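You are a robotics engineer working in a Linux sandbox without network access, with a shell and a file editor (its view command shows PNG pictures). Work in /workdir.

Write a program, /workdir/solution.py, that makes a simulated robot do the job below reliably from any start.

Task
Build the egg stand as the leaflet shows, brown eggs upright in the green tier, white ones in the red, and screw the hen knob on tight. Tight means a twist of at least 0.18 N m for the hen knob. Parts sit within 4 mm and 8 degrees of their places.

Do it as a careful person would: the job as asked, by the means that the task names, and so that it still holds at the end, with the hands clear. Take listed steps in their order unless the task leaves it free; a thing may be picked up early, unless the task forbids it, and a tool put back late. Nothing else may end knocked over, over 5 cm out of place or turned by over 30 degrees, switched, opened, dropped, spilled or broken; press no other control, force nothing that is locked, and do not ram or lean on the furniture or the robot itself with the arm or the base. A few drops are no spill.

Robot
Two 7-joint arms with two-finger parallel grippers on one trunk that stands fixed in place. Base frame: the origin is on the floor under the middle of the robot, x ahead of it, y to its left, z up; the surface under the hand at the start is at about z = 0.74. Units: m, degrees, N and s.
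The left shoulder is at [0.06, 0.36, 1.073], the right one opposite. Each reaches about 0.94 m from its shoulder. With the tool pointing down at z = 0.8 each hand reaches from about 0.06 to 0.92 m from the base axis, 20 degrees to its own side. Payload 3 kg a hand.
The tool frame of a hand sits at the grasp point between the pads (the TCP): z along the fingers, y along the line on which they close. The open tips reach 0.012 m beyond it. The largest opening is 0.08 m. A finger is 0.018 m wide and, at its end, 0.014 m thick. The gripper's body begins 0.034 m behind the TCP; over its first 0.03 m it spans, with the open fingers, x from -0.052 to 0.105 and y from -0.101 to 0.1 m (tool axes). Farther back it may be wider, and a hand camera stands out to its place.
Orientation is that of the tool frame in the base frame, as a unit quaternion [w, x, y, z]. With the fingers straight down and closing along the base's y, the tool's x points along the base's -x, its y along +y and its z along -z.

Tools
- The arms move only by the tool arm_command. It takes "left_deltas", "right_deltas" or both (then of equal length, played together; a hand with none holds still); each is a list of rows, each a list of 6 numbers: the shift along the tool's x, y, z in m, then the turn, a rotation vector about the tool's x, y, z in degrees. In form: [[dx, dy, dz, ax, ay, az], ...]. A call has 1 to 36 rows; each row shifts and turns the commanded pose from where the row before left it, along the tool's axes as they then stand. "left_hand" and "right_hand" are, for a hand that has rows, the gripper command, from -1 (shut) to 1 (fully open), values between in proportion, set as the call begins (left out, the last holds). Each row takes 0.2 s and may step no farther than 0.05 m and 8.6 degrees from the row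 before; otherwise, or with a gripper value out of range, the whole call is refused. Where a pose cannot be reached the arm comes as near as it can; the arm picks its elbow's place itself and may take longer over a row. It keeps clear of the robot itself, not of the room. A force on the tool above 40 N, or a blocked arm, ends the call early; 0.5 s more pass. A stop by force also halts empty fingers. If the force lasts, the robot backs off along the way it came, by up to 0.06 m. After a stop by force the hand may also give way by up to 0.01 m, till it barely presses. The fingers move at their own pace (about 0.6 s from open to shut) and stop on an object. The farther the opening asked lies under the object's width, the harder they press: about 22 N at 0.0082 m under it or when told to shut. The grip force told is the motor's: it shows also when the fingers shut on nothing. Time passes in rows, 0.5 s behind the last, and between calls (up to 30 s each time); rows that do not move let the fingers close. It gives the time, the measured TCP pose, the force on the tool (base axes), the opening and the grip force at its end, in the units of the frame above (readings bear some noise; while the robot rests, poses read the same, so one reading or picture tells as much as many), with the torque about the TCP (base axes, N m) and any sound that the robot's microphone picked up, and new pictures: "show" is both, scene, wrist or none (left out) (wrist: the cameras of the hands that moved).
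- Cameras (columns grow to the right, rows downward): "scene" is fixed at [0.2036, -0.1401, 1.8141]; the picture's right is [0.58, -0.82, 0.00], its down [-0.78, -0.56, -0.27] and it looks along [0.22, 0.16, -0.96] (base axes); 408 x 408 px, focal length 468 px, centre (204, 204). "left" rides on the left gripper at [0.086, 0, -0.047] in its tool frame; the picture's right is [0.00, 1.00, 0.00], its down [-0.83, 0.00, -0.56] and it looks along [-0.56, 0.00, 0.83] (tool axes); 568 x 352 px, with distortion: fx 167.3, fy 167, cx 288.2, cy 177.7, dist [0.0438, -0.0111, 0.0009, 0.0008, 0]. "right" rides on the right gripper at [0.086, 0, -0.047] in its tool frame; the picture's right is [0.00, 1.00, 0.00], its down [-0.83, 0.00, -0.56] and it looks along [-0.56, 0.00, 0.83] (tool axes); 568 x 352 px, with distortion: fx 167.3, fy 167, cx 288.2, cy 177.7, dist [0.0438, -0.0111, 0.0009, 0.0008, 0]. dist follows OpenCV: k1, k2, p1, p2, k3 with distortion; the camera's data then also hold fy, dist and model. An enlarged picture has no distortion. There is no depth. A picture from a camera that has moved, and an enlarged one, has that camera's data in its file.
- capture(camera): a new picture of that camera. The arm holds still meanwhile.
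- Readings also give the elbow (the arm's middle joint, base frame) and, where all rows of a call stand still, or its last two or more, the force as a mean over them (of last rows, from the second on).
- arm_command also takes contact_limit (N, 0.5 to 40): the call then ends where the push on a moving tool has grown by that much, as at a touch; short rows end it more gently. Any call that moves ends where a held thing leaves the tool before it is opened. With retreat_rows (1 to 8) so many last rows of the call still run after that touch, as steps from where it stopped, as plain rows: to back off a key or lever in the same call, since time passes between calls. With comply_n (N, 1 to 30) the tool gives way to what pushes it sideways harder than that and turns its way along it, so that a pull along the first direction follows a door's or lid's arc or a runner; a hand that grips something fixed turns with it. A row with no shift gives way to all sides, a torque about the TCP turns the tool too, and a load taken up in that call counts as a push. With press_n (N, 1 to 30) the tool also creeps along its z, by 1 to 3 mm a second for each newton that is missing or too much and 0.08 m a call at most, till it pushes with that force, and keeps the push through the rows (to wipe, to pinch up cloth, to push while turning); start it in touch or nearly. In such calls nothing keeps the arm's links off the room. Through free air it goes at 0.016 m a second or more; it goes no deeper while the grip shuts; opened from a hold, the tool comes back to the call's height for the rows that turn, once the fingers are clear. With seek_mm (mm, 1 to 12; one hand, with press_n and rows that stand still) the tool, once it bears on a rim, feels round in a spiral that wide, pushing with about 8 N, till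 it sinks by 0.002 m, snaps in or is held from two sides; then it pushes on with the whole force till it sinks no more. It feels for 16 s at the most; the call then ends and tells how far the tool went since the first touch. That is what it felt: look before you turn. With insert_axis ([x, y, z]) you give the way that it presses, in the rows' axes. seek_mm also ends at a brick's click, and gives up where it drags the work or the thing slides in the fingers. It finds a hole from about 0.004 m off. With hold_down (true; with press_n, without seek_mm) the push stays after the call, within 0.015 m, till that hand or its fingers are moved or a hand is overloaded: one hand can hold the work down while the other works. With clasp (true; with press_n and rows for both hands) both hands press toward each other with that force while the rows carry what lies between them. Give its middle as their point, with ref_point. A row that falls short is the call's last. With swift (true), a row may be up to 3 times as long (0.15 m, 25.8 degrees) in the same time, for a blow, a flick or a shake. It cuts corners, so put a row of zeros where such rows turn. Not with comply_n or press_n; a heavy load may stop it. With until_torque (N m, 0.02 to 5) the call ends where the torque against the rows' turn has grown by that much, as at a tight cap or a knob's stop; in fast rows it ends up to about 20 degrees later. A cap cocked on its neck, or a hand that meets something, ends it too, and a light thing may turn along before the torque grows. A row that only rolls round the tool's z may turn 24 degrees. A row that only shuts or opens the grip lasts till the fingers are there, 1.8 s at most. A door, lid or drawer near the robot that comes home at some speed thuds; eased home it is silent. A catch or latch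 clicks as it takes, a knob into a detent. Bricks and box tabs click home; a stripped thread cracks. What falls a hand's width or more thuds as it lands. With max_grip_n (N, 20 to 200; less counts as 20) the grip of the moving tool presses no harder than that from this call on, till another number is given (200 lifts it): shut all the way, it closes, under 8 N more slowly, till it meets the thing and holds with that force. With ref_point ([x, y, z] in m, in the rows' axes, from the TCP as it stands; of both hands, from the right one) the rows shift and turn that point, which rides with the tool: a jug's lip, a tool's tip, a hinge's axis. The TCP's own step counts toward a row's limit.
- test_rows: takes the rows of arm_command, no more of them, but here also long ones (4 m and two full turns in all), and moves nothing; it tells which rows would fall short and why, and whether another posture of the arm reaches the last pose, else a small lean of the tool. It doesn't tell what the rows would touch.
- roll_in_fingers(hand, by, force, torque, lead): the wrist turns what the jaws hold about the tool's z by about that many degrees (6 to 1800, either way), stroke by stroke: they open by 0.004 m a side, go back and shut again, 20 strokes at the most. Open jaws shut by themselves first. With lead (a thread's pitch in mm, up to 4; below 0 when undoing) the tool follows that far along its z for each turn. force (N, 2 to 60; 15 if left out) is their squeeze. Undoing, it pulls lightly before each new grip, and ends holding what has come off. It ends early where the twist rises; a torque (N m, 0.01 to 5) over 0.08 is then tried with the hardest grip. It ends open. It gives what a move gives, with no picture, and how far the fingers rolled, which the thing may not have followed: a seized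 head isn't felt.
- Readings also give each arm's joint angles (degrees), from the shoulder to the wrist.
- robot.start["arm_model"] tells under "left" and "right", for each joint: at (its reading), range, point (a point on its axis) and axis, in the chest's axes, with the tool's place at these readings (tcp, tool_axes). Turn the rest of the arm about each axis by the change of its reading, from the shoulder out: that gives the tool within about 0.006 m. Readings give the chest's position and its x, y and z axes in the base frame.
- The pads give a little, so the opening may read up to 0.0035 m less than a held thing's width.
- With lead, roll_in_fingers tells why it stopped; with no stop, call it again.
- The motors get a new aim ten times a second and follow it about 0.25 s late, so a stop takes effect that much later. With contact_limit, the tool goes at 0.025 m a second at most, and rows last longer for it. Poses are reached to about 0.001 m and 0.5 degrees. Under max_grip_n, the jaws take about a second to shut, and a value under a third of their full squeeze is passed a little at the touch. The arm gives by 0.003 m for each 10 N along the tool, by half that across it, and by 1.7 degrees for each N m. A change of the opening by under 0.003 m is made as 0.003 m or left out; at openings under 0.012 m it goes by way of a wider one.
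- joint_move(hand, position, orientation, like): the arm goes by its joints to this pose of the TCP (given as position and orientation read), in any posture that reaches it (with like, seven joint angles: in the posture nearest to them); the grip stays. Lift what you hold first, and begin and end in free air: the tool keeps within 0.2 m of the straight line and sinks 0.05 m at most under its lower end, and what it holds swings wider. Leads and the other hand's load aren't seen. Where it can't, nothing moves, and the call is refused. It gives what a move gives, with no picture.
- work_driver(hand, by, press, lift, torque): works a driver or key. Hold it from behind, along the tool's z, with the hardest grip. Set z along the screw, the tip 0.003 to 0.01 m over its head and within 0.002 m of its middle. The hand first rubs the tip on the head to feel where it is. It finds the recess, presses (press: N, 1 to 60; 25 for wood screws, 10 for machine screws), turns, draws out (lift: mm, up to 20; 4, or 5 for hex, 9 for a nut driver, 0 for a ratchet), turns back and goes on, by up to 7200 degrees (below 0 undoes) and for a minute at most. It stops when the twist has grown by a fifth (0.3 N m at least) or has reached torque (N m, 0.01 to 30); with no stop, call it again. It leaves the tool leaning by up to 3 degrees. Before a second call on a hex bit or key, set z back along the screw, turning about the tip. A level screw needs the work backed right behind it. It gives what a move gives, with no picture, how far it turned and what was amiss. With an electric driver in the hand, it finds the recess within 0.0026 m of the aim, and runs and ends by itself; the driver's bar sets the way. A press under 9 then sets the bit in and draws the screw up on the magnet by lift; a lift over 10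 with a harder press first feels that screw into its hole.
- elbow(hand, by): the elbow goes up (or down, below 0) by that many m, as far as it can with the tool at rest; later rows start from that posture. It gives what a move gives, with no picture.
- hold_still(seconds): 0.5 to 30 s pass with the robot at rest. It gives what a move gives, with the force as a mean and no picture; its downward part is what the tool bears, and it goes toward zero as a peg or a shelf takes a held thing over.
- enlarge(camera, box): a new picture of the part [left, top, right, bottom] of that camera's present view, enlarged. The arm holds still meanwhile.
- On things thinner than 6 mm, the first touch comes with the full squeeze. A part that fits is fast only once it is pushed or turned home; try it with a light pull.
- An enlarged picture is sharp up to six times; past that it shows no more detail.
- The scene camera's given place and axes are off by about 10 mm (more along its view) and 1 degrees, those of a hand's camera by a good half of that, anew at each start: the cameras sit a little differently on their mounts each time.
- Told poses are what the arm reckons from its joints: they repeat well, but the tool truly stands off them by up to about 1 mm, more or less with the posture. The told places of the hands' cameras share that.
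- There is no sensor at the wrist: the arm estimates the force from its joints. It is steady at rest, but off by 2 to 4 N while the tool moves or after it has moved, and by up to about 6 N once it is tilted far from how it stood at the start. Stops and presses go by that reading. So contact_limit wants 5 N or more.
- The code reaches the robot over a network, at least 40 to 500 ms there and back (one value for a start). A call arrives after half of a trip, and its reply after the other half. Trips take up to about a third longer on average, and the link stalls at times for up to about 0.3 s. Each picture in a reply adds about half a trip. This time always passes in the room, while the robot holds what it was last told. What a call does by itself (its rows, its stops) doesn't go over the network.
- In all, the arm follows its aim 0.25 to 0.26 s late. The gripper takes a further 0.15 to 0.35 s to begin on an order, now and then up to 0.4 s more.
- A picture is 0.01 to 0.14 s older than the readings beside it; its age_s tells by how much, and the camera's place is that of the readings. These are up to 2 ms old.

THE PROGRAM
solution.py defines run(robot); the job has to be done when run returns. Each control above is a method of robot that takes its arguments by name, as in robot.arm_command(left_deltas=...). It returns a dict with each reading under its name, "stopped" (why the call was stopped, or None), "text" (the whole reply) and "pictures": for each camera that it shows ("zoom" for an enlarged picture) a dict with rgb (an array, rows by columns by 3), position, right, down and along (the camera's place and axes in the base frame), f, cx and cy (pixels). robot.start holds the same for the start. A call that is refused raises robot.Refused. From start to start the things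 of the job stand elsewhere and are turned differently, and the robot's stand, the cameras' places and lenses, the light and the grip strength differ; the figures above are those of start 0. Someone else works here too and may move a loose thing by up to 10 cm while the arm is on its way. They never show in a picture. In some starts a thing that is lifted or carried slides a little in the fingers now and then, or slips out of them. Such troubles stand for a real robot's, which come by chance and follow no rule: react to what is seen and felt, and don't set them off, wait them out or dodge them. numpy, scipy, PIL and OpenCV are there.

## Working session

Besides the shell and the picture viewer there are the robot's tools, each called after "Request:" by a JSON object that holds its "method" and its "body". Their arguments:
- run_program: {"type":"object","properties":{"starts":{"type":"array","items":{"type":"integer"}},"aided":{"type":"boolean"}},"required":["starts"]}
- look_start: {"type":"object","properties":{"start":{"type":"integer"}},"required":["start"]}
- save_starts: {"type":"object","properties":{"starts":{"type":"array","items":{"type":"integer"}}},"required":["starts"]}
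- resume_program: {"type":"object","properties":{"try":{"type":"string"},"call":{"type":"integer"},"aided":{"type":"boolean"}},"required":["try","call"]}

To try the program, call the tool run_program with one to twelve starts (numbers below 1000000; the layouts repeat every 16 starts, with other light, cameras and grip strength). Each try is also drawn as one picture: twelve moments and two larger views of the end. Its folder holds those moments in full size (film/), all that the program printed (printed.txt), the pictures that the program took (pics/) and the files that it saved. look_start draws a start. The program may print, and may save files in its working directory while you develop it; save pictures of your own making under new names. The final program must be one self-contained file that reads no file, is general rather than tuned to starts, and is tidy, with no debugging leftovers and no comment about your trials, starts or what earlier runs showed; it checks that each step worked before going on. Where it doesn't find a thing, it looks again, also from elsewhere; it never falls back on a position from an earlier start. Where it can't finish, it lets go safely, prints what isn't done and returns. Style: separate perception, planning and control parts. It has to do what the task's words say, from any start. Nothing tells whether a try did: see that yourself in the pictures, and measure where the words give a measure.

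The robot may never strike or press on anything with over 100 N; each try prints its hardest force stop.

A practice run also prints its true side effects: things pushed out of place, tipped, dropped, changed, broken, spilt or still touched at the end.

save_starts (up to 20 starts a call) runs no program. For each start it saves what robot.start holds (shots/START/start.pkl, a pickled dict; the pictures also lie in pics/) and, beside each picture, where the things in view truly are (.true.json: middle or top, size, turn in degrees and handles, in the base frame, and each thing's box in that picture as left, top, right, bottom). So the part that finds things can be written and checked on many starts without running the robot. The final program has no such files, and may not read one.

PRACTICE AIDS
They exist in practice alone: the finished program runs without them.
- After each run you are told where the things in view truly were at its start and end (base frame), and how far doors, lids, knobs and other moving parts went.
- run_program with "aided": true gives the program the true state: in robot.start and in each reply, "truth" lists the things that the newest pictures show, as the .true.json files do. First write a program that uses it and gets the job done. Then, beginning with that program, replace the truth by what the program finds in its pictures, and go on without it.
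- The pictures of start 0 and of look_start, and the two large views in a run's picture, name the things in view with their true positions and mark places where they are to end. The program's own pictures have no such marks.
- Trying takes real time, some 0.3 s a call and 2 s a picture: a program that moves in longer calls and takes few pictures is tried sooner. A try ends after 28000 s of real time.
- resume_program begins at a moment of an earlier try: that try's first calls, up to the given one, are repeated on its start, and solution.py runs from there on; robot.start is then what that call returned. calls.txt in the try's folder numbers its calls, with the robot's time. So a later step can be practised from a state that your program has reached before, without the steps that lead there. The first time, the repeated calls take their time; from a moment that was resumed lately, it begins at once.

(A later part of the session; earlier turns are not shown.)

View /workdir/dev/a.png

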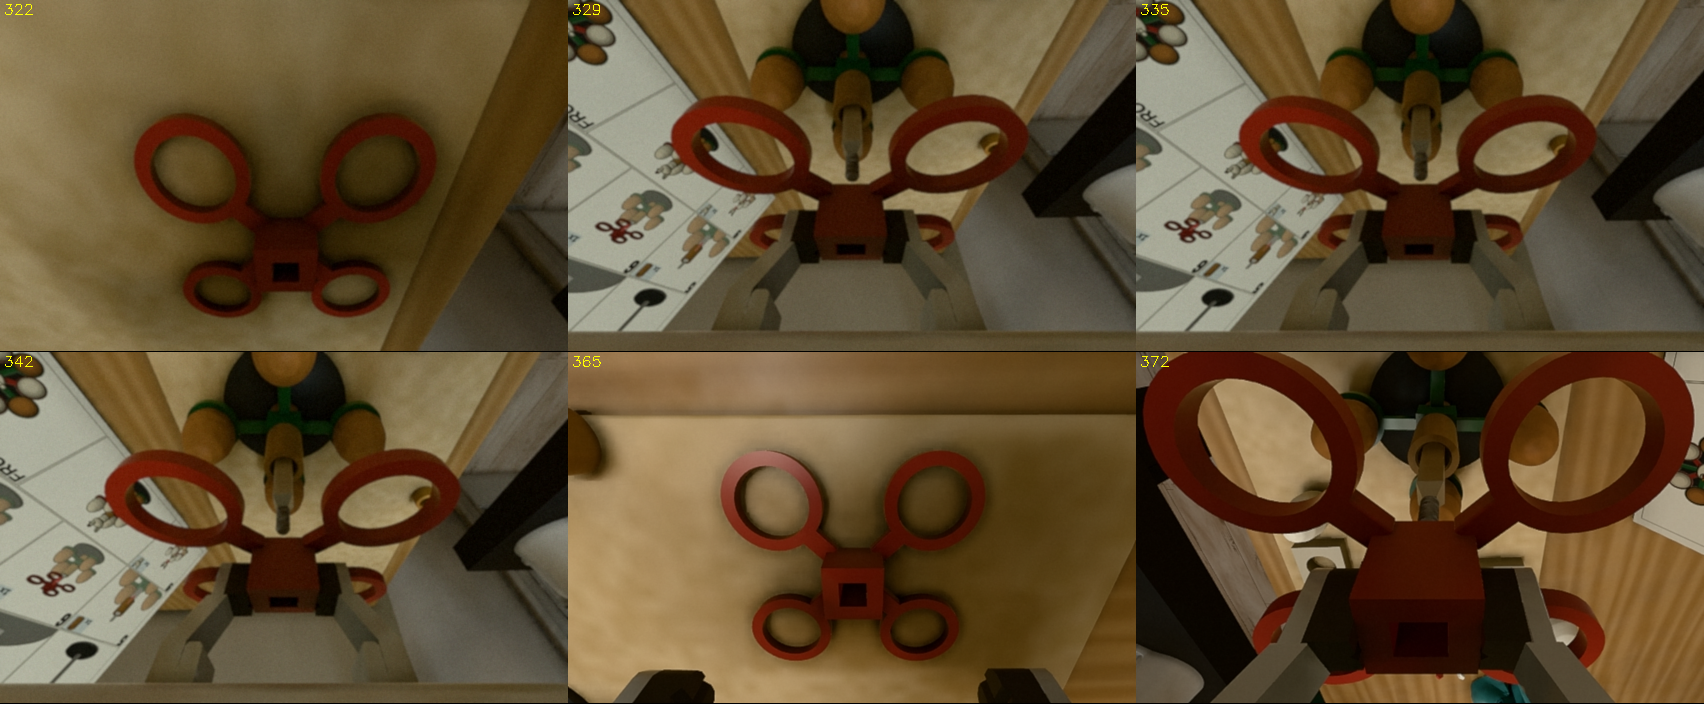

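```bash
cd /workdir && for b in 026 029 032; do echo "== $b"; cat runs/${b}_*/printed.txt | sort | uniq -c | sort -rn; done; grep -c "slipped" runs/026_*/printed.txt runs/029_*/printed.txt runs/032_*/printed.txt | grep -v ":0"; md5sum solution.py
```

```text
== 026
     52 Trying again: no hand can turn the hen.
     10 The egg stand is built and the hen knob is tight.
      2 Not done: tightening the hen knob
      1 Trying again: the right hand was stopped: stopped in row 4 (right hand): the held thing left the tool; the commanded pose is now the measured one.
      1 Trying again: the part is not where it was.
      1 Trying again: the left hand was stopped: stopped in row 1 (left hand): the held thing left the tool; the commanded pose is now the measured one.
== 029
     12 The egg stand is built and the hen knob is tight.
      4 Trying again: the left hand was stopped: stopped in row 4 (left hand): the held thing left the tool; the commanded pose is now the measured one.
      1 Trying again: the part is not where it was.
      1 Trying again: the left hand was stopped: stopped in row 1 (left hand): the held thing left the tool; the commanded pose is now the measured one.
      1 Trying again: the fingers did not shut on the part.
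      1 Trying again: the brown egg does not go down.
== 032
     12 The egg stand is built and the hen knob is tight.
      1 Trying again: the red tier does not go down.
      1 Trying again: the part is not where it was.
d84c9ec35cc98f92a77ada2ed44a944c  solution.py
```

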